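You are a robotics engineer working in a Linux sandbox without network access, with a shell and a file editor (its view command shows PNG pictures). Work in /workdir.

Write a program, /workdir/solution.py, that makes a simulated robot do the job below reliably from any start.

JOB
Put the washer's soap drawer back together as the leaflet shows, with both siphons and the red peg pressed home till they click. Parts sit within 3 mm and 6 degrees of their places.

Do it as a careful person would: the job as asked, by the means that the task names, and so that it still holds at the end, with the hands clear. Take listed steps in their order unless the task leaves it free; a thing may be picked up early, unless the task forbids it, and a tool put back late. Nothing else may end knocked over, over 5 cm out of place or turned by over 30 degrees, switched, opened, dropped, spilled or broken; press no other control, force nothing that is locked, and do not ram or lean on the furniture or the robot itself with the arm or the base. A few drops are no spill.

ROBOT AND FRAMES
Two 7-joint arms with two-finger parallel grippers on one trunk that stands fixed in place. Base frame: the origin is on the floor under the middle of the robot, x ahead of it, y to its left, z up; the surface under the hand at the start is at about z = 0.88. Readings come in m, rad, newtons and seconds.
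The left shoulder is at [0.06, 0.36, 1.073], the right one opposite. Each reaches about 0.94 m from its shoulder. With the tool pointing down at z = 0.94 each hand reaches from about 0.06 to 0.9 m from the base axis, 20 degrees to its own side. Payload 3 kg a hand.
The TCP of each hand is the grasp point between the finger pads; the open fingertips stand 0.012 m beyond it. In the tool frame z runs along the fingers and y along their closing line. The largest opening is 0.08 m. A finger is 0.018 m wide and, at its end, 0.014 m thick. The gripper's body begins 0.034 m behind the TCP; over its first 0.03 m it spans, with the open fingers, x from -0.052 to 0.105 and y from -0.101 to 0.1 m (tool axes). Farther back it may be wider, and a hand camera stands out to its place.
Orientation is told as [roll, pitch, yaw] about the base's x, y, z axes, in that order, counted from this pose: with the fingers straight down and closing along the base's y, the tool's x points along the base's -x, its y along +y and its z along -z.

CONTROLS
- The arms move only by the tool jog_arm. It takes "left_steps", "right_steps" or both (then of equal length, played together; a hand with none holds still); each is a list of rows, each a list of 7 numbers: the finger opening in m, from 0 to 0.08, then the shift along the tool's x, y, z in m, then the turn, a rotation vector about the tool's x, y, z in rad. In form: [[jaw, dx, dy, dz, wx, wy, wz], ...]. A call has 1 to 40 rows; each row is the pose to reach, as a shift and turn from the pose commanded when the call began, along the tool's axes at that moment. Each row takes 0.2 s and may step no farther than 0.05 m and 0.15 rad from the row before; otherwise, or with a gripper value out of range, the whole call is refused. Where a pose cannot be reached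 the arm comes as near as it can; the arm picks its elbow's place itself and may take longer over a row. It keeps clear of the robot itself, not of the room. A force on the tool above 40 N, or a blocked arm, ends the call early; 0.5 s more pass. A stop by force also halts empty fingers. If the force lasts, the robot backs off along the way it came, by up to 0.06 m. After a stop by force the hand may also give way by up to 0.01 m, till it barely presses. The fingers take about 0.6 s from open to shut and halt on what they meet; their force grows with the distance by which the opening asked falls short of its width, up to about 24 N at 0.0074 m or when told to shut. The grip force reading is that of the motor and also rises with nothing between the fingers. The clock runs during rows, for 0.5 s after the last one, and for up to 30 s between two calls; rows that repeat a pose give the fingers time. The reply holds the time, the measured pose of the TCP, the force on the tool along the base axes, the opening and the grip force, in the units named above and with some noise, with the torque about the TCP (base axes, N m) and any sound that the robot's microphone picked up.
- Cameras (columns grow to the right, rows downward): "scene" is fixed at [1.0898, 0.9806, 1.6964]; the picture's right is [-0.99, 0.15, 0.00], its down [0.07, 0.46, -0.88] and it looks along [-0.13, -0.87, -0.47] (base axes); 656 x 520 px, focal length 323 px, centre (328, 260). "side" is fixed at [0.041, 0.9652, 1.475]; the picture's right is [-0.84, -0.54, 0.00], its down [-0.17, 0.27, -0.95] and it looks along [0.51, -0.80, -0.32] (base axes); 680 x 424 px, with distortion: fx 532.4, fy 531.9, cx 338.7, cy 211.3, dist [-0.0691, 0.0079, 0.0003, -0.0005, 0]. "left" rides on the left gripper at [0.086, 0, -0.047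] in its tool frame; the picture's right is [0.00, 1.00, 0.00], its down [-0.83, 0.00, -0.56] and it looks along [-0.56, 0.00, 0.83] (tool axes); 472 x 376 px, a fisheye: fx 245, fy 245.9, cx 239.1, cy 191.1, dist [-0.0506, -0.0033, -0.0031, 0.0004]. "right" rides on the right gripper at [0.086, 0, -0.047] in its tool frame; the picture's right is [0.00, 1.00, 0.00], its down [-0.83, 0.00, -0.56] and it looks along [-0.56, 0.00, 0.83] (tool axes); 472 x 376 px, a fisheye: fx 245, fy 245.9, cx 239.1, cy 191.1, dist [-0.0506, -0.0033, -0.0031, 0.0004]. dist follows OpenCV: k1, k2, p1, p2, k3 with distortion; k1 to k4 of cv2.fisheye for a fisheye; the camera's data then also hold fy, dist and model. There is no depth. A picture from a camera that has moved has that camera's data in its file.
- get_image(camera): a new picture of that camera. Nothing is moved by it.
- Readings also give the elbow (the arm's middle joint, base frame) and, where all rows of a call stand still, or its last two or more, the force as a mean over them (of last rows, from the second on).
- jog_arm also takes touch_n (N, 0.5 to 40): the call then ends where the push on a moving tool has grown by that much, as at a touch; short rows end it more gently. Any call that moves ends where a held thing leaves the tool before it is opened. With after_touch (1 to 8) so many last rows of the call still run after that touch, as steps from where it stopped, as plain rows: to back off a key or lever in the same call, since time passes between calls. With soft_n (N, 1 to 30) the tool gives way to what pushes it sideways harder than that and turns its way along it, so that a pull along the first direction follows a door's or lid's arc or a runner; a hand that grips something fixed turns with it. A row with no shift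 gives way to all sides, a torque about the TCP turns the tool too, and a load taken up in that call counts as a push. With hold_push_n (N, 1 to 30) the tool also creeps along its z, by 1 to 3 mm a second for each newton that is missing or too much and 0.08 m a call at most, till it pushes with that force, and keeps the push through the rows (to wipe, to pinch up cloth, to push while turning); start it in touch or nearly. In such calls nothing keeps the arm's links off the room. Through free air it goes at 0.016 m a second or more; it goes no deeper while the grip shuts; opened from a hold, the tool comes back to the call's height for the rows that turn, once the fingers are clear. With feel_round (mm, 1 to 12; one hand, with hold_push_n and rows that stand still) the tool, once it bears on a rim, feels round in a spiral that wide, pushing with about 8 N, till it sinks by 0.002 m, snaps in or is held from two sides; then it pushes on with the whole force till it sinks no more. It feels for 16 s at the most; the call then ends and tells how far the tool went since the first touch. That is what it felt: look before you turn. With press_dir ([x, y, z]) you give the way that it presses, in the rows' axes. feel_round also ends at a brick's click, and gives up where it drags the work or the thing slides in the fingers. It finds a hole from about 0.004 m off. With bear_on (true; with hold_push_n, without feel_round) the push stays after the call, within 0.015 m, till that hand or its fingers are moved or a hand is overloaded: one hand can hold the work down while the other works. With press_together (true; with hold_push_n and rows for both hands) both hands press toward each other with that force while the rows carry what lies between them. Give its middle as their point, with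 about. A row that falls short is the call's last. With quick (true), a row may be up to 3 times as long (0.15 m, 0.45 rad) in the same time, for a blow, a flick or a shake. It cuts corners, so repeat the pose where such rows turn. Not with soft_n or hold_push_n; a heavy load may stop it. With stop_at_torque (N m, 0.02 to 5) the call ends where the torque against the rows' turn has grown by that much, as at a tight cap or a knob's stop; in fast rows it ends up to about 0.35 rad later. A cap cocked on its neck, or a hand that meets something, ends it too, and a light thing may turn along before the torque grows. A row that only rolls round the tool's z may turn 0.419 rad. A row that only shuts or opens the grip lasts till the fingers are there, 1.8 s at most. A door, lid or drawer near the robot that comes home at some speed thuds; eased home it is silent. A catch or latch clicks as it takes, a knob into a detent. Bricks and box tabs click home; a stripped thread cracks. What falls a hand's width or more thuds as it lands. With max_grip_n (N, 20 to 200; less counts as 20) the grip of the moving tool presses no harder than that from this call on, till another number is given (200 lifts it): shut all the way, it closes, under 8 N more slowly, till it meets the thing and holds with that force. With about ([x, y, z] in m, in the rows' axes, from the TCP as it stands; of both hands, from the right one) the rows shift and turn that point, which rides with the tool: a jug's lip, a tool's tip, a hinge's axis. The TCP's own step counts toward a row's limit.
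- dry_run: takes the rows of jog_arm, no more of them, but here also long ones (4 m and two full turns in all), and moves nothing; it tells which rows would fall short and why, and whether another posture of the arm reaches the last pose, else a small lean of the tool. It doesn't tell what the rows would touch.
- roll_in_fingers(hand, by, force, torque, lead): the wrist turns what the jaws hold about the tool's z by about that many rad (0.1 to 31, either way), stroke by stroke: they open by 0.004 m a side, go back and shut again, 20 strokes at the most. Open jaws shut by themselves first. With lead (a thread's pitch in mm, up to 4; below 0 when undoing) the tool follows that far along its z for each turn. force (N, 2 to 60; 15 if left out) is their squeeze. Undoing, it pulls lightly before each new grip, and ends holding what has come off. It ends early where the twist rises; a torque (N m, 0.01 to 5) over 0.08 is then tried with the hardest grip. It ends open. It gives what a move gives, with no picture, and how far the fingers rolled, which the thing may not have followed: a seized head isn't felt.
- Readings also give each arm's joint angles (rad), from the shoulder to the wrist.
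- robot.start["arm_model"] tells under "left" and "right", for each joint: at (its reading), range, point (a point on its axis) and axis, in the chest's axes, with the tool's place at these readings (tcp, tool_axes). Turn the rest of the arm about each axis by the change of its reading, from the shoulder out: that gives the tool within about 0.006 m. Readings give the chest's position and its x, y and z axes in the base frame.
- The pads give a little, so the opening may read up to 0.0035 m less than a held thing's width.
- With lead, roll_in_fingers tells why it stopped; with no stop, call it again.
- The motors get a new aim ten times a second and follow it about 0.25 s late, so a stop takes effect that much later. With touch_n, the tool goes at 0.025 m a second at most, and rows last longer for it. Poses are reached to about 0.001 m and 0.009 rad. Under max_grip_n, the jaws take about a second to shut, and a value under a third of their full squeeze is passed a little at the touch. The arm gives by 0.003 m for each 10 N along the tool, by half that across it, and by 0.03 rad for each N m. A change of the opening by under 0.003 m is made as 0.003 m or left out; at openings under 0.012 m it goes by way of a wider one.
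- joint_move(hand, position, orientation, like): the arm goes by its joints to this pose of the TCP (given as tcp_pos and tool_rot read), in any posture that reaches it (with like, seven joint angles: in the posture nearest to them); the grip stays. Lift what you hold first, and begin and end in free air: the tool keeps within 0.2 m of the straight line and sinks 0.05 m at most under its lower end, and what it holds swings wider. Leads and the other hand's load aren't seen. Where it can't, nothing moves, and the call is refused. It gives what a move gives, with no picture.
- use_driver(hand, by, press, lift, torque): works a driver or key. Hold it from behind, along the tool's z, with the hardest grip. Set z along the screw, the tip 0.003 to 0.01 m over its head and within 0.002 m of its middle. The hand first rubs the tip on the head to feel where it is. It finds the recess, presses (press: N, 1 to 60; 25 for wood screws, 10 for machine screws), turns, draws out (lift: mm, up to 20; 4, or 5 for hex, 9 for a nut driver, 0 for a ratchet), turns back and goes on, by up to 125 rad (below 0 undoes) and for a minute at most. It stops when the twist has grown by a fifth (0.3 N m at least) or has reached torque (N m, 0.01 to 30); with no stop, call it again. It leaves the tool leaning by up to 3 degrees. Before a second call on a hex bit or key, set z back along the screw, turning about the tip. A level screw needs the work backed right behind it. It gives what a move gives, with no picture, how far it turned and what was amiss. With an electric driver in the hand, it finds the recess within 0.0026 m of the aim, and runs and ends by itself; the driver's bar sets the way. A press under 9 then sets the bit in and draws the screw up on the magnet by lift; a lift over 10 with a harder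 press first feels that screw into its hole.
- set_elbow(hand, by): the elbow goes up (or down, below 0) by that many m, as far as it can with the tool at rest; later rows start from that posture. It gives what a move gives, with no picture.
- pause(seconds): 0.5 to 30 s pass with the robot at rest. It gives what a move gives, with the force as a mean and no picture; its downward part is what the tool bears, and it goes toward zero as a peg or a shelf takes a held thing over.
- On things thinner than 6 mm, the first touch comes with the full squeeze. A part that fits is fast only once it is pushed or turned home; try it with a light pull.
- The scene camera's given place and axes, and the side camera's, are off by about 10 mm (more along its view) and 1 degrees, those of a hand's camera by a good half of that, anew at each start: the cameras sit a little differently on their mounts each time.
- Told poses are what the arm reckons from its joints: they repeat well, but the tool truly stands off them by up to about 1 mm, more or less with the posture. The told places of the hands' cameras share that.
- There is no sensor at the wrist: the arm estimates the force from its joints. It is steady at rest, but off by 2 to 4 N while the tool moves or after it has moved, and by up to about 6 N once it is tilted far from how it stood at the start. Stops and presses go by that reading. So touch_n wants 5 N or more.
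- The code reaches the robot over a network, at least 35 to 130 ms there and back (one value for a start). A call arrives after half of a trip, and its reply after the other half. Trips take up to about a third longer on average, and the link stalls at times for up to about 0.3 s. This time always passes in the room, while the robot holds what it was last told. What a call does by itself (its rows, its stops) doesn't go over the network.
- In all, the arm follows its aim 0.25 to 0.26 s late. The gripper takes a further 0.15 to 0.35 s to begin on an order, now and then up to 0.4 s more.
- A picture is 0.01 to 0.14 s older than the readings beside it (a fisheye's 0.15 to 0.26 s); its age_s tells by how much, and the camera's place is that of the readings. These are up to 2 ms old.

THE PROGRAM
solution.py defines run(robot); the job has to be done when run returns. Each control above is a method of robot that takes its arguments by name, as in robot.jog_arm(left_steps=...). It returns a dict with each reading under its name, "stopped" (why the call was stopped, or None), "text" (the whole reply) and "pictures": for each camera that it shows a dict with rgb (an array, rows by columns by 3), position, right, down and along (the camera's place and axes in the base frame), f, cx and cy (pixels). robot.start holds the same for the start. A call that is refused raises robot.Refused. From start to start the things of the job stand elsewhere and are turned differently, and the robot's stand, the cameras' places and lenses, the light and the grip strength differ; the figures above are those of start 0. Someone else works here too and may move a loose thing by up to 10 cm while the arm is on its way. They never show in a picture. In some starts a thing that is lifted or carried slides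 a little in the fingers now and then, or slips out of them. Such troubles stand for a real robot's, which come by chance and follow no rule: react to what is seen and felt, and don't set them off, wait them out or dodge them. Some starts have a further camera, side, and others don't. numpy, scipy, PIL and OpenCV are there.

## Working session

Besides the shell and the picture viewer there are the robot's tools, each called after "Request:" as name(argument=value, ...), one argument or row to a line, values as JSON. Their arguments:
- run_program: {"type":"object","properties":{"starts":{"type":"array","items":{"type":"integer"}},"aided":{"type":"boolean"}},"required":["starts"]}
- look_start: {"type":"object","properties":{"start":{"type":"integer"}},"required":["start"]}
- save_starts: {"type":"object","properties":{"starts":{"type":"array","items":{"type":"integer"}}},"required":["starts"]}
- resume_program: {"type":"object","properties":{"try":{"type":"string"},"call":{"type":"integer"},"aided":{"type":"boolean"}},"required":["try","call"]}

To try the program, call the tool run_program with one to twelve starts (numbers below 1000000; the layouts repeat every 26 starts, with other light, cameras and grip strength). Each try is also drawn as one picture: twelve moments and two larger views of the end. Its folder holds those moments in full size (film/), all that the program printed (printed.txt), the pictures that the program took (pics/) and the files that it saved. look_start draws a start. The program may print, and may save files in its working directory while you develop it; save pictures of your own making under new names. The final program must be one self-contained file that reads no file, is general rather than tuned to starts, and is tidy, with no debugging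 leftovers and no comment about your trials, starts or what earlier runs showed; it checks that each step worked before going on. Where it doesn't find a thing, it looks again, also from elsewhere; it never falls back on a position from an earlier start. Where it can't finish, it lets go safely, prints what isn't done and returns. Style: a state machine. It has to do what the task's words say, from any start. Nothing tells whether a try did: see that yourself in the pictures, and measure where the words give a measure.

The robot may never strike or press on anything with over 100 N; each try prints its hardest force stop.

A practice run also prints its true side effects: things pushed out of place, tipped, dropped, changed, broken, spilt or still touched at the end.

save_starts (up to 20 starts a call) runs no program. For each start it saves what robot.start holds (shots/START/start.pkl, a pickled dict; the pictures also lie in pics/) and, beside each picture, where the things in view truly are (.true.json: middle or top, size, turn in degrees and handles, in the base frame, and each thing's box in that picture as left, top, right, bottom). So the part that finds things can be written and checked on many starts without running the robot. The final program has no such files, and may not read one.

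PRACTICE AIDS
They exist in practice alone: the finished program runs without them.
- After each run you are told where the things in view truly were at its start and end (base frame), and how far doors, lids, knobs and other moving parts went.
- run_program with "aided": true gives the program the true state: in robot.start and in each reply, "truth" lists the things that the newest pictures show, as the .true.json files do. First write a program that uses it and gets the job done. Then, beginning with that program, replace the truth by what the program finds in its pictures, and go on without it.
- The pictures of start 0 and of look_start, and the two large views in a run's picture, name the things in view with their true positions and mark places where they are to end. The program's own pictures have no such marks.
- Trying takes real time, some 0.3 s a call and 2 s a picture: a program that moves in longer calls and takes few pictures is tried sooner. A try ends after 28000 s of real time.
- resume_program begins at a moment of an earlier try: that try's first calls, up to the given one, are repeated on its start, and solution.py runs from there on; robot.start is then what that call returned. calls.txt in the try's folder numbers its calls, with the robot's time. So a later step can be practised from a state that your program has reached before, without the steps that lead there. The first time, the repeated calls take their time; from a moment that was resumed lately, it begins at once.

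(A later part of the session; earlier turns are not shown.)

```bash
cd /workdir && cat src/d_find.py
```

```text
# ---------------------------------------------------------------------------
# Finding the drawer, and the cameras' places on the hands
# ---------------------------------------------------------------------------

def drawer_guesses(view):
    """Places where the picture, laid flat at the height of the rim, shows a pale box with wood all round."""
    cell = 5 * MM
    x, y = np.meshgrid(np.arange(0.2, 1.15, cell), np.arange(-0.75, 0.75, cell))
    points = np.stack([x, y, np.full_like(x, BOARD_TOP + RIM * MM)], -1)
    pixels = view.pixels(points)
    seen = (view.inside(pixels) & view.clear(points.reshape(-1, 3)).reshape(x.shape)).astype(np.float32)
    red, _, blue = np.moveaxis(view.sample(view.smooth, pixels), -1, 0)
    warmth = (red - blue) / (red + blue + 1)
    wood = np.median(warmth[(seen > 0) & (x < 0.8)])
    warmth = np.where(red + blue > 70, np.abs(warmth - wood + 0.2), 0.1).clip(0, 0.2).astype(np.float32)

    def mean(mask):
        mask = (mask / mask.sum()).astype(np.float32)
        share = cv2.filter2D(seen, -1, mask)
        return np.where(share > 0.5, cv2.filter2D(warmth * seen, -1, mask) / (share + 1e-6), np.nan)

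    across = np.arange(-36, 37) * cell / MM
    yaws, scores = np.arange(0, 180, 5) * DEG, []
    for yaw in yaws:
        u = across * math.cos(yaw) + across[:, None] * math.sin(yaw)
        v = across[:, None] * math.cos(yaw) - across * math.sin(yaw)
        beyond = np.maximum(np.abs(u) - 113, np.abs(v) - 63)
        sides = [mean((beyond > 0) & (beyond < 50) & side) for side in (u > 113, u < -113, v > 63, v < -63)]
        scores.append(np.min(sides, 0) + np.mean(sides, 0) - 3 * mean(beyond < 0))
    scores, guesses = np.nan_to_num(np.array(scores), nan=-1), []
    for _ in range(3):
        k, *best = np.unravel_index(scores.argmax(), scores.shape)
        place = np.array([x[tuple(best)], y[tuple(best)], BOARD_TOP])
        guesses += [pose(place, turn(EZ * (yaws[k] + flip))) for flip in (0, math.pi)]
        scores[:, np.hypot(x - place[0], y - place[1]) < 0.05] = -1
    return guesses


def fit_drawer(view, guess, doubts):
    """The best fit of the drawer in one picture, from starting points ever farther from the guess."""
    spread = (0.02, 0.02, 0.01, 0.015, 0.015, 0.1)
    fits = [Fit([view], BODY, guess, spread, reaches=(5, 3, 2, 1.5))]
    for doubt in doubts:
        if max(fit.support for fit in fits) < 0.8:
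            fits += [Fit([view], BODY, guess @ pose((x, y, 0)), spread, reaches=(6, 4, 3, 2, 1.5))
                     for x, y in itertools.product((-doubt, 0, doubt), repeat=2) if x or y]
    return max(fits, key=lambda fit: fit.support)


def find_drawer(views):
    """The drawer's fit in each of the pictures, where all of them together show it best."""
    best = max((fit_drawer(view, guess, [9 * MM]) for view in views for guess in drawer_guesses(view)),
               key=lambda fit: fit.support)
    ways = [[fit_drawer(view, guess, [6 * MM, 14 * MM]) for view in views] for guess in (best.pose, best.pose @ ABOUT_TURN)]
    return max(ways, key=lambda fits: sum(fit.support for fit in fits))


class Calibration:
    """The drawer's pose and each camera's place on its hand, from all pictures of the drawer so far."""

    ARM_ERROR = np.array([0.5 * MM] * 3 + [0.0015] * 3)
    SPREAD = np.concatenate([[0.05, 0.05, 0.3 * MM, 0.001, 0.001, 0.3]] + [[0.004, 0.004, 0.008] + [0.01] * 3] * 2)

    def __init__(self, guess):
        self.level = pose([*guess[:2, 3], BOARD_TOP], axes_from(EZ, guess[:3, 0]))
        self.values, self.sights = np.zeros(18), []

    def _poses(self, values):
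        drawer, *mounts = nudge(values.reshape(3, 6))
        return self.level @ drawer, dict(zip(HANDS, mounts))

    @property
    def drawer(self):
        return self._poses(self.values)[0]

    @property
    def mounts(self):
        return self._poses(self.values)[1]

    def add(self, view, fit):
        doubt = np.linalg.inv(fit.knowledge + np.eye(6)) + np.diag(self.ARM_ERROR ** 2)
        self.sights.append((view.hand, view.told, inverse(view.frame) @ fit.pose, np.linalg.cholesky(np.linalg.inv(doubt)).T))
        self.values = least_squares(self._misses, self.values, loss="soft_l1", f_scale=3, x_scale=self.SPREAD).x

    def _misses(self, values):
        drawer, mounts = self._poses(values)
        return np.concatenate([values / self.SPREAD] + [weight @ difference(told @ mounts[hand] @ seen, drawer)
                                                        for hand, told, seen, weight in self.sights])


def white_of(view, drawer):
    """The camera's colour cast, from how it shows the white drawer."""
    points = np.random.default_rng(0).uniform((-0.1, -0.05, 0.045), (0.1, 0.05, 0.046), (400, 3))
    colours = view.sample(view.smooth, view.pixels(apply(drawer, points))[None])[0] + 1
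    colours = colours[np.argsort(colours.max(1))[40:240]]
    return np.median(colours / colours.mean(1, keepdims=True), 0)


def fit_leaflet(views, drawer, others):
    """The leaflet's pose, from the outline of its face."""
    guess = drawer @ LEAFLET_GUESS
    fits = [Fit(views, LEAFLET_SHEET, guess @ LEAFLET_FACE, (0.03, 0.03, 0.001, 0.002, 0.002, 0.08), about=guess,
                start=guess @ nudge((x, y, 0, 0, 0, yaw)) @ LEAFLET_FACE, reaches=(10, 6, 3, 2), others=others)
            for x, y, yaw in itertools.product((-0.012, 0.012), (-0.012, 0, 0.012), (-0.04, 0.04))]
    best = max(fits, key=lambda fit: fit.support)
    return best.pose @ inverse(LEAFLET_FACE), best.support


# ---------------------------------------------------------------------------
# Finding a part by its colour and outline
# ---------------------------------------------------------------------------

def coloured_spots(views, kind, drawer, others, count):
    """Points over the bench at which all the views that can see them show the part's colour."""
    rng = np.random.default_rng(0)
    points = [np.zeros((0, 3))]
    for view in views:
        pixels = np.argwhere(view.tint(kind.colour) > 0.6)[:, ::-1].astype(float)
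        pixels = rng.permutation(pixels[view.inside(pixels)])[:3000]
        rays = view.rays(pixels)
        heights = BOARD_TOP + rng.uniform(-8, 60, len(rays)) * MM
        some = view.eye + rays * ((heights - view.eye[2]) / np.minimum(rays[:, 2], -0.05))[:, None]
        some = some[WORKPLACE.at(drawer).distance(some)[:, 0] < 0]
        points.append(some[view.clear(some, others)][:400])
    points = np.concatenate(points)
    if not len(points):
        return []
    shown, hidden = np.zeros(len(points)), np.zeros(len(points))
    for view in views:
        pixels = view.pixels(points)
        seen = view.inside(pixels) & view.clear(points, others)
        tint = view.sample(view.tint(kind.colour), pixels[None])[0]
        shown, hidden = shown + seen * tint, hidden + seen * (1 - tint)
    merit, spots = (shown / (shown + hidden + 1)) ** 4, []
    best = np.argsort(-merit)[:1200]
    points, merit = points[best], merit[best]
    apartness = size(points[:, None] - points) / kind.shape.radius
    while len(spots) < count and merit.max() > 0.02:
        group = apartness[np.argmax(merit * np.sqrt((apartness < 0.8) @ merit))] < 0.8
        spots.append(np.average(points[group], 0, merit[group]))
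        merit[group | (size(points - spots[-1]) < kind.shape.radius)] = 0
    return spots


def telling_views(views, point, others, count):
    """The views that show the surroundings of a point from nearest and from the most different sides."""
    around = point + np.random.default_rng(0).normal(size=(30, 3)) * 8 * MM
    around[:, 2] = np.maximum(around[:, 2], point[2])
    worth = np.array([np.mean(view.inside(view.pixels(around)) & view.clear(around, others))
                      / max(size(view.eye - point), 0.12) for view in views])
    ways, chosen = unit(np.array([view.eye for view in views]) - point), []
    while len(chosen) < count and worth.max() > 0.2:
        k = worth.argmax()
        chosen.append(views[k])
        worth *= np.clip(size(ways - ways[k]) / 0.6, 0.3, 1)
        worth[k] = 0
    return chosen


class Silhouette:
    """Rays of some views round a point, each marked by whether it shows the part's colour."""

    def __init__(self, views, kind, point, others, count=350):
        rng = np.random.default_rng(0)
        self.kind, rows = kind, [(np.zeros((0, 3)),) * 2 + (np.zeros(0),) * 3]
        for view in views:
            tint = view.tint(kind.colour)
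            scale = view.focal[0] * kind.shape.radius / size(view.eye - point)
            pixels = view.pixels(point) + rng.uniform(-1.7, 1.7, (8000, 2)) * scale
            pixels = pixels[view.inside(pixels)]
            if len(pixels) < count:
                continue
            near = view.sample(cv2.blur(tint, (int(scale / 3) | 1,) * 2), pixels[None])[0]
            chance = 0.12 + np.minimum(near * 4, 1)
            chance *= min(count / chance.sum(), 1)
            pick = rng.random(len(pixels)) < chance
            rays = view.rays(pixels[pick])
            rows.append((np.tile(view.eye, (len(rays), 1)), rays, view.sample(tint, pixels[None, pick])[0], 1 / chance[pick],
                         Boxes.join([view.hides, others]).depth(view.eye, rays)))
        self.origins, self.rays, self.tints, self.weights, self.free = map(np.concatenate, zip(*rows))

    def _hits(self, poses):
        free = np.minimum(self.free, self.kind.shiny.at(poses).depth(self.origins, self.rays) - MM)
        return self.kind.shape.solid.at(poses).depth(self.origins, self.rays) < free

    def score(self, poses):
        return self._hits(poses) @ (self.weights * (2 * self.tints - 1))

    def share(self, t):
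        """How much of the part's image at that pose has its colour."""
        weights = self._hits(t) * self.weights
        return weights @ self.tints / (weights.sum() + 20)


def likely_poses(silhouette, kind, point):
    """Poses round a point that match the silhouette: the best ones, and the best turned over in every way."""
    rng = np.random.default_rng(0)
    centred = pose(-kind.shape.middle)

    def improved(poses, spread, tries):
        steps = rng.normal(size=(len(poses), tries, 6)) * spread * np.array([kind.shape.radius] * 3 + [0.8] * 3)
        steps[:, ::2, 3:] = 0
        steps[:, 0] = 0
        trials = poses[:, None] @ nudge(steps)
        scores = silhouette.score(trials @ centred)
        return trials[np.arange(len(poses)), scores.argmax(1)], scores.max(1)

    def quarters(turns):
        return turn(np.array(turns) * math.pi / 2)

    lying = quarters([(0, 0, 0), (2, 0, 0), (0, 1, 0), (0, -1, 0), (1, 0, 0), (-1, 0, 0)])[:3 if kind.round else 6]
    axes = (spins(24)[:, None, :3, :3] @ lying).reshape(-1, 3, 3)
    poses = pose(point, np.concatenate([axes, Rotation.random(60 if kind.round else 150, random_state=rng).as_matrix()]))
    scores = silhouette.score(poses @ centred)
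    for count, spread in ((24, 0.2), (16, 0.16), (10, 0.13), (6, 0.1), (4, 0.08), (3, 0.06), (3, 0.05)):
        poses, scores = improved(poses[unlike(poses, scores, kind, count)], spread, 200 // count)
    over = quarters([(2, 0, 0)] if kind.round else [(1, 0, 0), (2, 0, 0), (3, 0, 0), (0, 2, 0), (0, 0, 2)])
    poses = np.concatenate([poses, poses[scores.argmax()] @ pose(axes=over)])
    for spread in (0.1, 0.07, 0.05, 0.035, 0.025, 0.02):
        poses, scores = improved(poses, spread, 25)
    return list(poses[unlike(poses, scores, kind, 5)] @ centred)


def apart(a, b, kind):
    """The distance and the angle between poses of a part, its symmetry aside."""
    distance = size(spot(a, kind.shape.middle) - spot(b, kind.shape.middle))
    if kind.round:
        return distance, np.arccos(np.clip(np.sum(a[..., :3, 2] * b[..., :3, 2], -1), -1, 1))
    return distance, size(difference(a[..., None, :, :], b[..., None, :, :] @ kind.spins)[..., 3:]).min(-1)


def levelled(t, kind):
    """The same pose, but a round part spun so that its y is level."""
    return pose(t[:3, 3], axes_from(t[:3, 2], EZ + 0.01 * EX)) if kind.round else t


def settled(t, kind, bench):
    """A resting part's pose, raised out of the bench where the fit has sunk it in."""
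    points = apply(inverse(bench) @ t, kind.shape.points)
    sunk = -BENCH.distance(points).min()
    return raised(levelled(t, kind), np.clip(sunk - 0.2 * MM, 0, 3 * MM))


def unlike(poses, scores, kind, count):
    left, keep = np.argsort(-scores), []
    while len(left) and len(keep) < count:
        keep.append(left[0])
        left = left[apart(poses[left], poses[left[0]], kind)[1] > 0.45]
    return np.array(keep)


def fit_part(views, kind, guess, others, spread=(0.005,) * 3 + (0.12,) * 3, about=None, reach=5):
    """A part's fit near a guess: by all its edges at once, or by its outline first if that does better."""
    about = guess @ pose(kind.shape.middle) if about is None else about
    rough = Fit(views, kind.shape, guess, spread, about, reaches=(reach, reach * 0.6, 2.5), others=others,
                colour=kind.colour, creases=False)
    return max((Fit(views, kind.shape, guess, spread, about, reaches=(2, 1.5), others=others, start=start)
                for start in (rough.pose, guess)), key=lambda fit: fit.support)


def unrest(kind, poses, others):
    """How far a part at these poses is from resting on something without being sunk in it, from 0 to 1."""
    sunk = -kind.shape.core.at(poses).gap(others)
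    afloat = kind.shape.solid.at(poses).gap(others)
    return np.clip((np.maximum(sunk, afloat) - 2 * MM) / (8 * MM), 0, 1)


def search_part(views, kind, point, others, hints):
    """The best fit of a resting part near a point, with its merit (about 1.6 for a true one), or None."""
    views = telling_views(views, point, others, 4)
    if len(views) < 2:
        return None, 0
    silhouette = Silhouette(views, kind, point, others)
    guesses = likely_poses(silhouette, kind, point)
    guesses += [hint for hint in hints if size(spot(hint, kind.shape.middle) - point) < kind.shape.radius]
    fits = [fit_part(views, kind, guess, others) for guess in guesses]
    poses = np.array([fit.pose for fit in fits])
    scores = silhouette.score(poses)
    marks = np.array([fit.support * (fit.count > 20) for fit in fits]) - 0.6 * unrest(kind, poses, others)
    expected = sum(0.15 * (apart(poses, hint, kind)[0] < 4 * MM) * (apart(poses, hint, kind)[1] < 0.2) for hint in hints)
    k = np.argmax(scores / max(scores.max(), 1) + marks + expected + 0.06 * (poses[:, 2, 2] > 0.98))
    return fits[k], silhouette.share(poses[k]) + marks[k]


def bore_evidence(view, t, others):
    """Above 0 where the view bears out which end of a siphon is the open one, below 0 where it speaks against it."""
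    angles = np.arange(16) * math.pi / 8
    circle = np.stack([np.cos(angles), np.sin(angles), 0 * angles], 1)
    evidence = 0.0
    for end, z in ((1, 0), (-1, 39)):
        points = apply(t, (np.concatenate([circle * radius for radius in (1.5, 3.5, 7)]) + z * EZ) * MM)
        toward = view.eye - points.mean(0)
        pixels = -end * unit(toward) @ t[:3, 2] * view.focal[0] * 5 * MM / size(toward)
        if pixels > 1.5 and np.all(view.inside(view.pixels(points)) & view.clear(points + unit(toward) * 3 * MM, others)):
            light = view.sample(view.smooth, view.pixels(points)[None])[0].max(-1)
            share = np.percentile(light[:32], 25) / (np.median(light[32:]) + 1)
            evidence += end * pixels ** 2 * np.clip(0.72 - share, -0.25, 0.25)
    return evidence


def colour_share(view, kind, t, others):
    """How much of what the view would show of a part at that pose has its colour."""
    points = apply(t, kind.shape.filling)
    pixels = view.pixels(points)
    seen = view.inside(pixels) & view.clear(points, Boxes.join([others, kind.shiny.at(t)]))
    return (view.sample(view.tint(kind.colour), pixels[None])[0] @ seen + 2) / (seen.sum() + 3)
```

```bash
cd /workdir && cat src/e_arm.py src/f_rig.py
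```

```text
# ---------------------------------------------------------------------------
# The arms: kinematics and ways that keep clear of things
# ---------------------------------------------------------------------------

class Arm:
    """One arm's kinematics. Joint angles are (..., 7) arrays."""

    EASY = np.array([0.0, 0.2, 0.0, 1.7, 0.0, 1.2, -0.785])
    STRAIN = np.array([0.25, 0.25, 0.45, 0.15, 0.12, 0.15, 0.04])

    def __init__(self, start, hand):
        model = start["arm_model"][hand]
        chest = pose(start["chest position"], np.array(start["chest axes"]).T)
        self.at = np.array(model["at"])
        self.points = apply(chest, np.array(model["point"]))
        self.axes = unit(np.array(model["axis"])) @ chest[:3, :3].T
        x, _, z = np.array(model["tool_axes"])
        self.tool_at = chest @ pose(model["tcp"], axes_from(z, x))
        self.low, self.high = np.array(model["range"]).T + np.array([[0.06], [-0.06]])
        self.low[[1, 3]], self.high[[3, 5]] = (-1.0, 0.58), (2.75, 2.5)
        self.skew = np.cross(np.eye(3), self.axes[:, None])
        self.limbs = self._limbs()
        self._gather_postures()

    def _limbs(self):
        """Boxes round the upper arm, elbow, forearm and wrist, with the joint that moves each."""
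        shoulder, upper, elbow, wrist, flange = self.points[[1, 2, 3, 4, 6]]
        along = self.axes[4] * np.sign(self.axes[4] @ (wrist - elbow))
        up = -self.tool_at[:3, 2]
        limbs = [(2, upper, upper - shoulder, self.axes[3], [(-62, 62, -70, 70, -320, 40)]),
                 (3, elbow, along, self.axes[3], [(-140, 58, -115, 115, -58, 125)]),
                 (4, wrist, along, self.axes[5], [(-58, 58, -58, 70, -265, -140), (-40, 40, 35, 118, -200, 0), (-53, 53, 10, 131, -55, 53)]),
                 (5, wrist, up, self.axes[5], [(-50, 50, -58, 48, -52, 50), (44, 133, -52, 52, -52, 84)])]
        return [(joint, Boxes.spanning(spans).at(pose(origin, axes_from(z, np.cross(y, z)))))
                for joint, origin, z, y, spans in limbs]

    def _gather_postures(self):
        """A stock of postures over the bench, from which the search for joint angles begins."""
        rng = np.random.default_rng(0)
        q = self.EASY + rng.normal(size=(120000, 7)) * (0.7, 0.6, 0.6, 0.6, 1.2, 0.8, 2.0)
        q = q[np.all((q > self.low) & (q < self.high), 1)]
        tools = self.tool(q)
        keep = (tools[:, 0, 3] > 0.25) & (np.abs(tools[:, 2, 3] - 1.1) < 0.35) & (tools[:, 2, 2] < 0.6)
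        self.postures = q[keep]
        self.index = cKDTree(self._key(tools[keep]))

    @staticmethod
    def _key(tools):
        return np.concatenate([spot(tools, [0, 0, -0.2]), 0.25 * tools[:, :3, 2], 0.1 * tools[:, :3, 0]], 1)

    def chain(self, q):
        """How each link is displaced from where the model has it: (..., 7, 4, 4)."""
        angle = (q - self.at)[..., None, None]
        axes = np.eye(3) + np.sin(angle) * self.skew + (1 - np.cos(angle)) * (self.skew @ self.skew)
        links = pose(self.points - (axes @ self.points[..., None])[..., 0], axes)
        for k in range(1, 7):
            links[..., k, :, :] = links[..., k - 1, :, :] @ links[..., k, :, :]
        return links

    def tool(self, q):
        return self.chain(q)[..., 6, :, :] @ self.tool_at

    def boxes(self, q):
        links = self.chain(q)
        return Boxes.join([boxes.at(links[..., joint, :, :]) for joint, boxes in self.limbs])

    def strain(self, q):
        room = np.minimum(q - self.low, self.high - q)
        return (q - self.EASY) ** 2 @ self.STRAIN + np.sum(np.maximum(0.3 - room, 0) ** 2, -1) * 8

    def solve(self, goals, q, rounds=5, ease=None):
        """Joint angles for the goals (n, 4, 4) by least motion from q, and whether they get there.

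        With ease, the spare joint is used to take the strain off the posture.
        """
        q = np.array(q, float)
        for k in range(rounds + 1):
            links = self.chain(q)
            tools = links[:, 6] @ self.tool_at
            error = np.concatenate([goals[:, :3, 3] - tools[:, :3, 3],
                                    0.3 * turn_vector(goals[:, :3, :3] @ tools[:, :3, :3].transpose(0, 2, 1))], 1)
            if k == rounds:
                return q, size(error) < 0.5 * MM
            axes = (links[..., :3, :3] @ self.axes[..., None])[..., 0]
            points = (links[..., :3, :3] @ self.points[..., None])[..., 0] + links[..., :3, 3]
            slopes = np.concatenate([np.cross(axes, tools[:, None, :3, 3] - points), 0.3 * axes], 2)
            wish = np.zeros_like(q)
            if ease is not None and k < rounds - 3:
                wish = (ease * self.STRAIN * (self.EASY - q) + 0.7 * np.maximum(self.low + 0.3 - q, 0)
                        - 0.7 * np.maximum(q - self.high + 0.3, 0))
            square = slopes.transpose(0, 2, 1) @ slopes + (1e-5 + 0.02 * np.sum(error ** 2, 1))[:, None, None] * np.eye(6)
            rest = error - np.einsum("nij,ni->nj", slopes, wish)
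            step = wish + (slopes @ np.linalg.solve(square, rest[..., None]))[..., 0]
            q = np.clip(q + step / np.maximum(np.abs(step).max(1, keepdims=True) / 0.5, 1), self.low, self.high)

    def postures_for(self, goals, count):
        """Several postures for each goal, from relaxed to as they come: (n, count, 7), and which are valid."""
        seeds = self.postures[self.index.query(self._key(goals), range(1, count + 1))[1]]
        ease = np.tile(np.where(np.arange(count) < 2, 1.5, 0.05), len(goals))[:, None]
        q, ok = self.solve(np.repeat(goals, count, 0), seeds.reshape(-1, 7), 10, ease)
        return q.reshape(-1, count, 7), ok.reshape(-1, count)

    def follow(self, tools, q):
        """The postures that the arm takes along lines of poses (n, steps, 4, 4) from q, and which get through."""
        path, ok = [], np.ones(len(q), bool)
        for k in range(tools.shape[1]):
            q, there = self.solve(tools[:, k], q, 3)
            path.append(q)
            ok &= there
        return np.stack(path, 1), ok


class Space:
    """The room that one arm has among fixed boxes, with its hand as `boxes` (tool frame, with any load)."""

    LIMB_MARGIN = 6 * MM
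    LIMB_ROUNDING = 35 * MM
    TRAVEL_MARGIN = 10 * MM

    def __init__(self, arm, boxes, fixed):
        self.arm, self.boxes, self.fixed = arm, boxes, fixed

    def limb_gap(self, q):
        return self.arm.boxes(q).grown(-self.LIMB_ROUNDING).gap(self.fixed, 0.07) - self.LIMB_ROUNDING - self.LIMB_MARGIN

    def gap(self, q):
        return np.minimum(self.boxes.at(self.arm.tool(q)).gap(self.fixed), self.limb_gap(q))

    def _passable(self, a, b, ends):
        """Which straight ways from postures a to b (n, 7) are free; near the ends (posture, gap) less will do."""
        ok = np.ones(len(a), bool)
        count = int(np.max(np.abs(a - b) @ (0.8, 0.8, 0.5, 0.5, 0.25, 0.25, 0.12), initial=0) / 0.025) + 3
        shares = np.linspace(0, 1, count)
        for some in (shares[2::4], np.delete(shares, np.s_[2::4])):
            q = a[ok, None] + some[:, None] * (b - a)[ok, None]
            need = np.full(q.shape[:2], self.TRAVEL_MARGIN)
            for end, gap in ends:
                need = np.minimum(need, gap - 0.5 * MM + 0.02 * np.abs(q - end).max(-1))
            ok[ok] = np.all(self.gap(q) >= need, 1) if ok.any() else False
        return ok

    def way(self, start, goal):
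        """Postures that lead from start to goal without touching anything, or None."""
        ends = [(q, float(self.gap(q))) for q in (start, goal)]
        if self._passable(start[None], goal[None], ends)[0]:
            return [start, goal]
        rng = np.random.default_rng(1)
        trees = [[[start]], [[goal]]]
        for attempt in range(4):
            share = rng.uniform(-0.15, 1.15, (60, 1)).clip(0, 1)
            vias = start + share * (goal - start) + rng.normal(size=(60, 7)) * 0.15 * attempt
            lifted = self.arm.tool(vias)
            lifted[:, :3, 3] += rng.normal(size=(60, 3)) * 0.03 + rng.uniform(0.03, 0.25, (60, 1)) * EZ
            vias = self.arm.solve(lifted, vias.clip(self.arm.low, self.arm.high))[0]
            vias = vias[self.gap(vias) > self.TRAVEL_MARGIN]
            joined = []
            for tree in trees if len(vias) else []:
                tips = np.array([branch[-1] for branch in tree])
                nearest = (size(vias[:, None] - tips) + np.array([0.3 * len(b) for b in tree])).argmin(1)
                free = self._passable(tips[nearest], vias, ends)
                joined.append({k: tree[nearest[k]] + [vias[k]] for k in np.nonzero(free)[0]})
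                tree += joined[-1].values()
            ways = [joined[0][k] + joined[1][k][-2::-1] for k in joined[0] if k in joined[1]] if joined else []
            if ways:
                return min(ways, key=lambda way: size(np.diff(way, axis=0)).sum())
        return None


# ---------------------------------------------------------------------------
# The robot's controls
# ---------------------------------------------------------------------------

class Setback(Exception):
    """A step did not go as planned; the job looks at things anew and tries again."""


class Refusal(Setback):
    pass


class Rig:
    """Moves and pictures in terms of poses.

    mount corrects where each camera sits on its hand. drift corrects where a hand truly is, as its
    last picture of the drawer showed; it holds until the arm next goes elsewhere.
    """

    def __init__(self, robot):
        self.robot, self.reply = robot, robot.start
        self.arms = {hand: Arm(robot.start, hand) for hand in HANDS}
        self.order = {hand: WIDE_OPEN for hand in HANDS}
        self.mount = {hand: np.eye(4) for hand in HANDS}
        self.drift = {hand: np.eye(4) for hand in HANDS}
        self.sounds = ""

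    def told(self, hand):
        axes = Rotation.from_euler("xyz", self.reply[hand + "_tool_rot"]).as_matrix() @ TOOL_DOWN
        return pose(self.reply[hand + "_tcp_pos"], axes)

    def tool(self, hand):
        return self.drift[hand] @ self.told(hand)

    def joints(self, hand):
        return np.array(self.reply[hand + "_joint angles"])

    def opening(self, hand):
        return self.reply[hand + "_gripper_width"]

    def force(self, hand):
        return np.array(self.reply[hand + "_contact_force"])

    def _call(self, control, **arguments):
        try:
            self.reply = control(**arguments)
        except self.robot.Refused as refusal:
            raise Refusal(f"the robot refused a move: {refusal}")
        self.sounds += str(self.reply.get("heard") or "")
        return self.reply["stopped"]

    def rows(self, hand, steps, **options):
        """Runs rows of shifts and turns along the tool's axes. Returns why they stopped, if they did."""
        rows = [[float(self.order[hand])] + [float(value) for value in step] for step in steps]
        return self._call(self.robot.jog_arm, **{hand + "_steps": rows}, **options)

    def line(self, hand, goal, pace, within=1.2 * MM, **options):
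        """Goes straight to the goal, by pace metres a row, and makes up for a shortfall. Returns why it stopped, if it did."""
        for _ in range(4):
            whole = difference(self.tool(hand), goal)
            count = max(1, math.ceil(size(whole[:3]) / pace), math.ceil(size(whole[3:]) / min(8 * pace, 0.12)))
            stopped = self.rows(hand, np.arange(1, min(count, 40) + 1)[:, None] / count * whole, **options)
            if stopped or self.near(hand, goal, within) or size(difference(self.tool(hand), goal)[:3]) > 0.8 * size(whole[:3]):
                break
        return stopped

    def slide(self, hand, goal, pace, within=1.2 * MM, **options):
        stopped = self.line(hand, goal, pace, within, **options)
        if stopped or not self.near(hand, goal, 4 * MM):
            raise Setback(f"the {hand} hand did not get through: {stopped or 'out of reach'}")

    def push(self, hand, way, farthest, force):
        """Pushes along a direction (base axes) in small steps, till it bears that force or has gone that far."""
        start, rest = self.tool(hand), self.force(hand)
        step = np.concatenate([way @ start[:3, :3] * MM, np.zeros(3)])
        for _ in range(25):
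            bearing = (rest - self.force(hand)) @ way
            if bearing > force or (self.tool(hand) - start)[:3, 3] @ way > farthest:
                return
            if self.rows(hand, np.arange(1, np.clip((force - bearing) // 3, 1, 5) + 1)[:, None] * step):
                return

    def near(self, hand, goal, within):
        miss = difference(self.tool(hand), goal)
        return size(miss[:3]) < within and size(miss[3:]) < 10 * within

    def grip(self, hand, opening):
        if abs(self.order[hand] - min(opening, WIDE_OPEN)) > 0.1 * MM:
            self.order[hand] = min(opening, WIDE_OPEN)
            self.rows(hand, np.zeros((1, 6)))
            self.rest()
        return self.opening(hand)

    def rest(self):
        self._call(self.robot.pause, seconds=0.5)

    def swing(self, hand, way, goal):
        """Goes by the joints through these postures to the goal, in pieces that bend little. False if refused."""
        self.drift[hand] = np.eye(4)
        stops = []
        for a, b in zip(way, way[1:]):
            count = max(1, math.ceil(np.max(np.abs(b - a) * (1.2, 1.2, 1.2, 1.2, 1, 1, 0.4))))
            stops += [a + (b - a) * k / count for k in range(1, count + 1)]
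        for q, tool in zip(stops, [*self.arms[hand].tool(np.array(stops))[:-1], goal]):
            angles = Rotation.from_matrix(tool[:3, :3] @ TOOL_DOWN).as_euler("xyz")
            try:
                stopped = self._call(self.robot.joint_move, hand=hand, position=tool[:3, 3].tolist(),
                                     orientation=angles.tolist(), like=q.tolist())
            except Refusal:
                return False
            if stopped or not self.near(hand, tool, 6 * MM):
                raise Setback(f"the {hand} arm did not get through: {stopped or 'out of reach'}")
        return True

    def picture(self, hand):
        self.rest()
        view = View(self.robot.get_image(camera=hand)["pictures"][hand], hand)
        view.frame = self.drift[hand] @ view.told @ self.mount[hand]
        other = OTHER[hand]
        view.hides = Boxes.join([Boxes.join([fingers(self.opening(hand)), PALM]).at(self.tool(hand)),
                                 hand_boxes(self.opening(other)).at(self.tool(other)), self.arms[other].boxes(self.joints(other))])
        return view
```

```bash
cd /workdir && cat src/g_scene.py src/i_move.py
```

```text
# ---------------------------------------------------------------------------
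# What is known of the bench
# ---------------------------------------------------------------------------

class Scene:
    """Where the drawer, the leaflet and the parts are, and the pictures since anything was last moved.

    unknown covers what has not been looked at yet; the hands keep out of it.
    """

    UNSEEN = Boxes.spanning([(250, 1500, -1500, 1500, 0, 1200)])

    def __init__(self, rig):
        self.rig, self.parts, self.views = rig, leaflet_steps(), []
        self.bench = self.drawer = self.leaflet = self.unknown = None
        self.white, self.sure = {}, False

    def place_drawer(self, drawer, sure):
        """Notes the drawer's pose. Unless it is sure, the bench may yet lie the other way round."""
        self.bench, self.drawer, self.leaflet, self.sure = drawer, drawer, drawer @ LEAFLET_GUESS, sure
        around = Boxes.join([WORKPLACE, FURNITURE, LEAFLET.grown(30 * MM).at(LEAFLET_GUESS)])
        self.unknown = Boxes.join([around.at(drawer), None if sure else around.at(drawer @ ABOUT_TURN)])

    def settle_views(self):
        """Once the cameras are known: sets the first pictures right, and takes the colour casts and the leaflet from them."""
        for view in self.views:
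            view.frame = view.told @ self.rig.mount[view.hand]
            self.register(view, np.eye(4))
        self.white = {hand: np.median([white_of(view, self.drawer) for view in self.views if view.hand == hand], 0) for hand in HANDS}
        leaflet, support = fit_leaflet(self.views, self.drawer, Boxes.join([BODY.solid, FURNITURE]).at(self.drawer))
        if support > 0.3:
            self.leaflet, self.unknown = leaflet, WORKPLACE.at(self.bench)
        for view in self.views:
            view.set_backdrop(self.white[view.hand], self.drawer, self.furniture())

    def furniture(self):
        return Boxes.join([FURNITURE.at(self.bench), LEAFLET.at(self.leaflet)])

    def things(self, without=None):
        """Everything on the bench but that part, and but what the hands hold."""
        if self.bench is None:
            return self.UNSEEN
        resting = [part.shape.solid.at(part.pose) for part in self.parts
                   if part is not without and part.pose is not None and not part.holder]
        return Boxes.join([BODY.solid.at(self.drawer), Boxes.join([FITTINGS, BENCH]).at(self.bench), self.furniture()] + resting)

    def load(self, hand):
        return next((part for part in self.parts if part.holder == hand), None)

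    def hand(self, hand):
        """The boxes of a hand and its load, in the tool's frame."""
        part = self.load(hand)
        return Boxes.join([hand_boxes(self.rig.opening(hand)), part and part.shape.solid.at(inverse(part.grasp.tools))])

    def limb(self, hand):
        return Boxes.join([self.rig.arms[hand].boxes(self.rig.joints(hand)), self.hand(hand).at(self.rig.tool(hand))])

    def held_pose(self, part):
        return self.rig.tool(part.holder) @ inverse(part.grasp.tools)

    def goal(self, part):
        return self.drawer @ part.seat

    def holds(self, part):
        """Whether the fingers still stand as far apart as when they took the part."""
        opening = self.rig.opening(part.holder)
        return opening > max(0.4 * part.grasp.widths - 2 * MM, 1 * MM)

    def register(self, view, drift):
        """Moves a view's frame so that it shows the drawer where that is, if it shows enough of it."""
        loads = [part.shape.solid.at(self.held_pose(part) if part.holder else part.pose)
                 for part in self.parts if part.pose is not None]
        fit = Fit([view], BODY, drift @ self.drawer, [MM] * 3 + [0.003] * 3, about=view.frame, start=self.drawer,
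                  reaches=(3, 2, 1.5), others=Boxes.join(loads + [self.furniture()]))
        view.drawer_fit = fit
        if fit.count > 80 and fit.support > 0.5:
            view.frame = self.drawer @ inverse(fit.pose) @ view.frame

    def look(self, hand):
        """A new picture; what it shows of the drawer also tells where the hand truly is."""
        rig, view = self.rig, self.rig.picture(hand)
        self.register(view, rig.drift[hand])
        rig.drift[hand] = view.frame @ inverse(view.told @ rig.mount[hand])
        view.set_backdrop(self.white[hand], self.drawer, self.furniture())
        if not any(part.holder for part in self.parts):
            self.views.append(view)
        return view

    def search_all(self):
        """Looks for every loose part, the plain colours last as they are the hardest to tell."""
        for part in sorted(self.parts, key=lambda part: (part.kind.colour == "grey", part.kind.colour == "black")):
            if not part.done:
                self.search(part)

    def search(self, part):
        """Looks for a resting part in the pictures at hand. Returns the merit of the best find."""
        twins = [twin.shape.solid.grown(3 * MM).at(twin.pose) for twin in self.parts
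                 if twin.kind is part.kind and twin is not part and twin.pose is not None]
        others = Boxes.join([self.things(part)] + twins)
        hints = [self.bench @ rack for rack in part.kind.racks] + [self.goal(part)] + [part.pose] * (part.pose is not None)
        points = coloured_spots(self.views, part.kind, self.bench, others, 4)
        if part.pose is not None:
            points.sort(key=lambda point: size(point - part.pose[:3, 3]) > 0.07)
        best, merit = None, 0
        for point in points:
            best, merit = max((best, merit), search_part(self.views, part.kind, point, others, hints), key=lambda find: find[1])
            if merit > 1.3:
                break
        part.pose, part.bore = settled(best.pose, part.kind, self.bench) if merit > 1 else None, 0.0
        if part.pose is not None:
            self.weigh_bore(part, self.views)
        return merit

    def weigh_bore(self, part, views):
        """Turns a siphon's pose end for end where the pictures show its bore at the other end."""
        if part.kind.bored:
            part.bore += sum(bore_evidence(view, part.pose, self.things(part)) for view in views)
            if part.bore < 0:
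                over = pose((0, 0, 39 * MM), turn(math.pi * EX))
                part.pose, part.bore = part.pose @ over, -part.bore
                if part.holder:
                    part.grasp.tools = inverse(over) @ part.grasp.tools

    def confirm(self, part, view):
        """Whether the newest picture shows a resting part where it was; if so its pose is refined."""
        others = self.things(part)
        fit = fit_part([view], part.kind, part.pose, others, [1.5 * MM] * 3 + [0.03] * 3)
        if fit.count < 15:
            return True
        if fit.support + colour_share(view, part.kind, fit.pose, others) < 0.95:
            return False
        earlier = [other for other in self.views if other is not view]
        if earlier:
            earlier = telling_views(earlier, spot(part.pose, part.shape.middle), others, 2)
            fit = fit_part([view] + earlier, part.kind, fit.pose, others, [2 * MM] * 3 + [0.05] * 3)
        part.pose = fit.pose
        self.weigh_bore(part, [view])
        return True

    def take(self, part, hand, planned):
        """Notes that the fingers have shut on a part, which brings it midway between the pads and flat to them."""
        off = difference(planned.tools, inverse(part.pose) @ self.rig.tool(hand)) * (1, 0, 1, 0, 1, 0)
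        part.holder, part.grasp = hand, Grasps(planned.tools @ nudge(off), planned.widths, planned.costs)
        part.pose, self.views = self.held_pose(part), []

    def let_go(self, part):
        part.pose = self.held_pose(part)
        part.holder, part.grasp, self.views = None, None, []

    def lose(self, part):
        """Notes that a part has slipped out of the fingers; it is expected right below them."""
        self.let_go(part)
        part.pose = raised(part.pose, BOARD_TOP - apply(part.pose, part.shape.points)[:, 2].min())

    def find_at_seat(self, part):
        """Whether the pictures show the part in its guide, home or standing proud; if so its pose is noted."""
        others = self.things(part)
        fits = [fit_part(self.views, part.kind, raised(self.goal(part), height), others, (2 * MM,) * 3 + (0.04,) * 3, reach=4)
                for height in np.arange(0, part.entry + 4 * MM, 4 * MM)]
        merits = [self.merit(part, fit, self.views, others) + 0.05 * (self.proud(part, fit.pose) < 2 * MM) for fit in fits]
        if max(merits) > 1:
            part.pose = fits[np.argmax(merits)].pose
        return max(merits) > 1 and self.proud(part, part.pose) < np.inf

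    def proud(self, part, t):
        """How high a part at that pose stands above its seat; inf if it is not in its guide."""
        goal, middle = self.goal(part), part.shape.middle
        offset = spot(t, middle) - spot(goal, middle)
        guided = size(offset[:2]) < 3 * MM + 0.15 * abs(offset[2]) and apart(t, goal, part.kind)[1] < 5 * DEG + 15 * abs(offset[2])
        return offset[2] if guided and offset[2] < part.entry - 2 * MM else np.inf

    @staticmethod
    def merit(part, fit, views, others):
        return fit.support + np.mean([colour_share(view, part.kind, fit.pose, others) for view in views])

    def measure_hold(self, part, views):
        """Fits the part in the fingers, where it may have slid or turned. Returns the fit's merit.

        A single picture tells little about depth, so it has to speak clearly for a change.
        """
        tool, others, guess = self.rig.tool(part.holder), self.things(part), self.held_pose(part)
        tight, loose = (0.7 * MM, 0.5 * MM, 0.7 * MM, 0.008, 0.015, 0.008), (4 * MM, 0.6 * MM, 4 * MM, 0.012, 0.12, 0.012)
        fits = [fit_part(views, part.kind, guess, others, spread, tool, reach=6) for spread in (tight, loose)]
        if fits[0].count < 15:
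            return 1.0
        if max(fit.support for fit in fits) < 0.75:
            slides = np.random.default_rng(0).normal(size=(2000, 6)) * (6 * MM, 0, 7 * MM, 0, 0.3, 0)
            poses = tool @ nudge(slides) @ inverse(tool) @ guess
            scores = Silhouette(views, part.kind, spot(guess, part.shape.middle), others).score(poses)
            fits += [fit_part(views, part.kind, slid, others, loose, tool, reach=6) for slid in poses[np.argsort(-scores)[:6]]]
        merits = np.array([self.merit(part, fit, views, others) for fit in fits])
        merits[2:] -= 0.05
        merits[0] += 0.1 if len(views) == 1 else -0.03
        best = part.last_fit = fits[merits.argmax()]
        if merits.max() > 0.9:
            part.grasp.tools = inverse(best.pose) @ tool
        part.pose = self.held_pose(part)
        self.weigh_bore(part, views)
        return merits.max()


# ---------------------------------------------------------------------------
# Taking the hands from place to place
# ---------------------------------------------------------------------------

SIDE = {"left": 1, "right": -1}
TOUCH = 8


def from_above(ways, least):
    return -4 * np.maximum(least - ways[:, 2], 0)


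class Mover:
    def __init__(self, rig, scene, planner):
        self.rig, self.scene, self.planner = rig, scene, planner
        self.homes = {}
        for hand in HANDS:
            tool = pose((0.40, 0.44 * SIDE[hand], 1.3), TOOL_DOWN)
            joints = planner.postures(hand, tool[None, None], Boxes.join([]))[0][0]
            self.homes[hand] = Stance(0, hand, tool, joints, None, None)
            planner.parked[hand] = Boxes.join([rig.arms[hand].boxes(joints), hand_boxes(WIDE_OPEN).at(tool)])

    def surroundings(self, hand):
        return Boxes.join([self.scene.things(), self.scene.unknown, self.scene.limb(OTHER[hand])])

    def go(self, stances, tries=6):
        """Takes the first of the stances that a free way leads to, and keeps high on the way. Returns it, or None."""
        for stance in stances[:tries]:
            hand, boxes = stance.hand, self.scene.hand(stance.hand)
            lowest = boxes.at(np.array([self.rig.tool(hand), stance.tool])).corners()[..., 2].min()
            floor = Boxes.spanning([(250, 1500, -1000, 1000, 0, min(lowest, BOARD_TOP + 0.09) / MM - 15)])
            way = Space(self.rig.arms[hand], boxes, Boxes.join([self.surroundings(hand), floor])).way(self.rig.joints(hand), stance.joints)
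            if way is not None and self.rig.swing(hand, way, stance.tool):
                return stance
        return None

    def park(self, hand):
        if not self.rig.near(hand, self.homes[hand].tool, 0.01) and not self.go([self.homes[hand]]):
            raise Setback(f"there is no free way to park the {hand} arm")

    def withdraw(self, hand):
        """Takes a hand that is in among things out by the straight way with the most room."""
        tool, boxes, fixed = self.rig.tool(hand), self.scene.hand(hand), self.surroundings(hand)
        if boxes.at(tool).gap(fixed) > 12 * MM:
            return
        ways = unit(np.array([EZ, EZ - tool[:3, 2], -tool[:3, 2]]))
        lines = shifted(tool, ways[:, None] * np.array([4, 10, 20, 35, 60])[:, None] * MM)
        through = self.rig.arms[hand].follow(lines, np.tile(self.rig.joints(hand), (len(ways), 1)))[1]
        gaps = boxes.at(lines).gap(fixed, 0.012)
        self.rig.line(hand, lines[np.argmax(gaps.min(1) + 0.2 * gaps.mean(1) + 0.005 * through), -1], 4 * MM, touch_n=15)

    def look_at(self, hand, points, distance, merit, without=None):
        """A picture of the points from a place that merit rates well, or None if the hand gets to none."""
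        if self.go(self.planner.viewpoints(hand, points, distance, merit, without)):
            return self.scene.look(hand)
        return None

    def look_round(self, points, distance, count, liking=None, without=None):
        """Pictures of the points from different sides, by the hand that is nearer or else by the other."""
        aim, ways = points.mean(0), []

        def merit(directions, _):
            news = np.min([size(directions - way) for way in ways] + [np.full(len(directions), 0.9)], 0)
            return 2.5 * news + from_above(directions, 0.7) + (liking(directions) if liking else 0)

        for hand in sorted(HANDS, key=lambda h: -SIDE[h] * aim[1]):
            if len(ways) < count and not self.scene.load(hand):
                self.park(OTHER[hand])
                self.rig.grip(hand, WIDE_OPEN)
                while len(ways) < count:
                    view = self.look_at(hand, points, distance, merit, without)
                    if view is None:
                        break
                    ways.append(unit(view.eye - aim))
```

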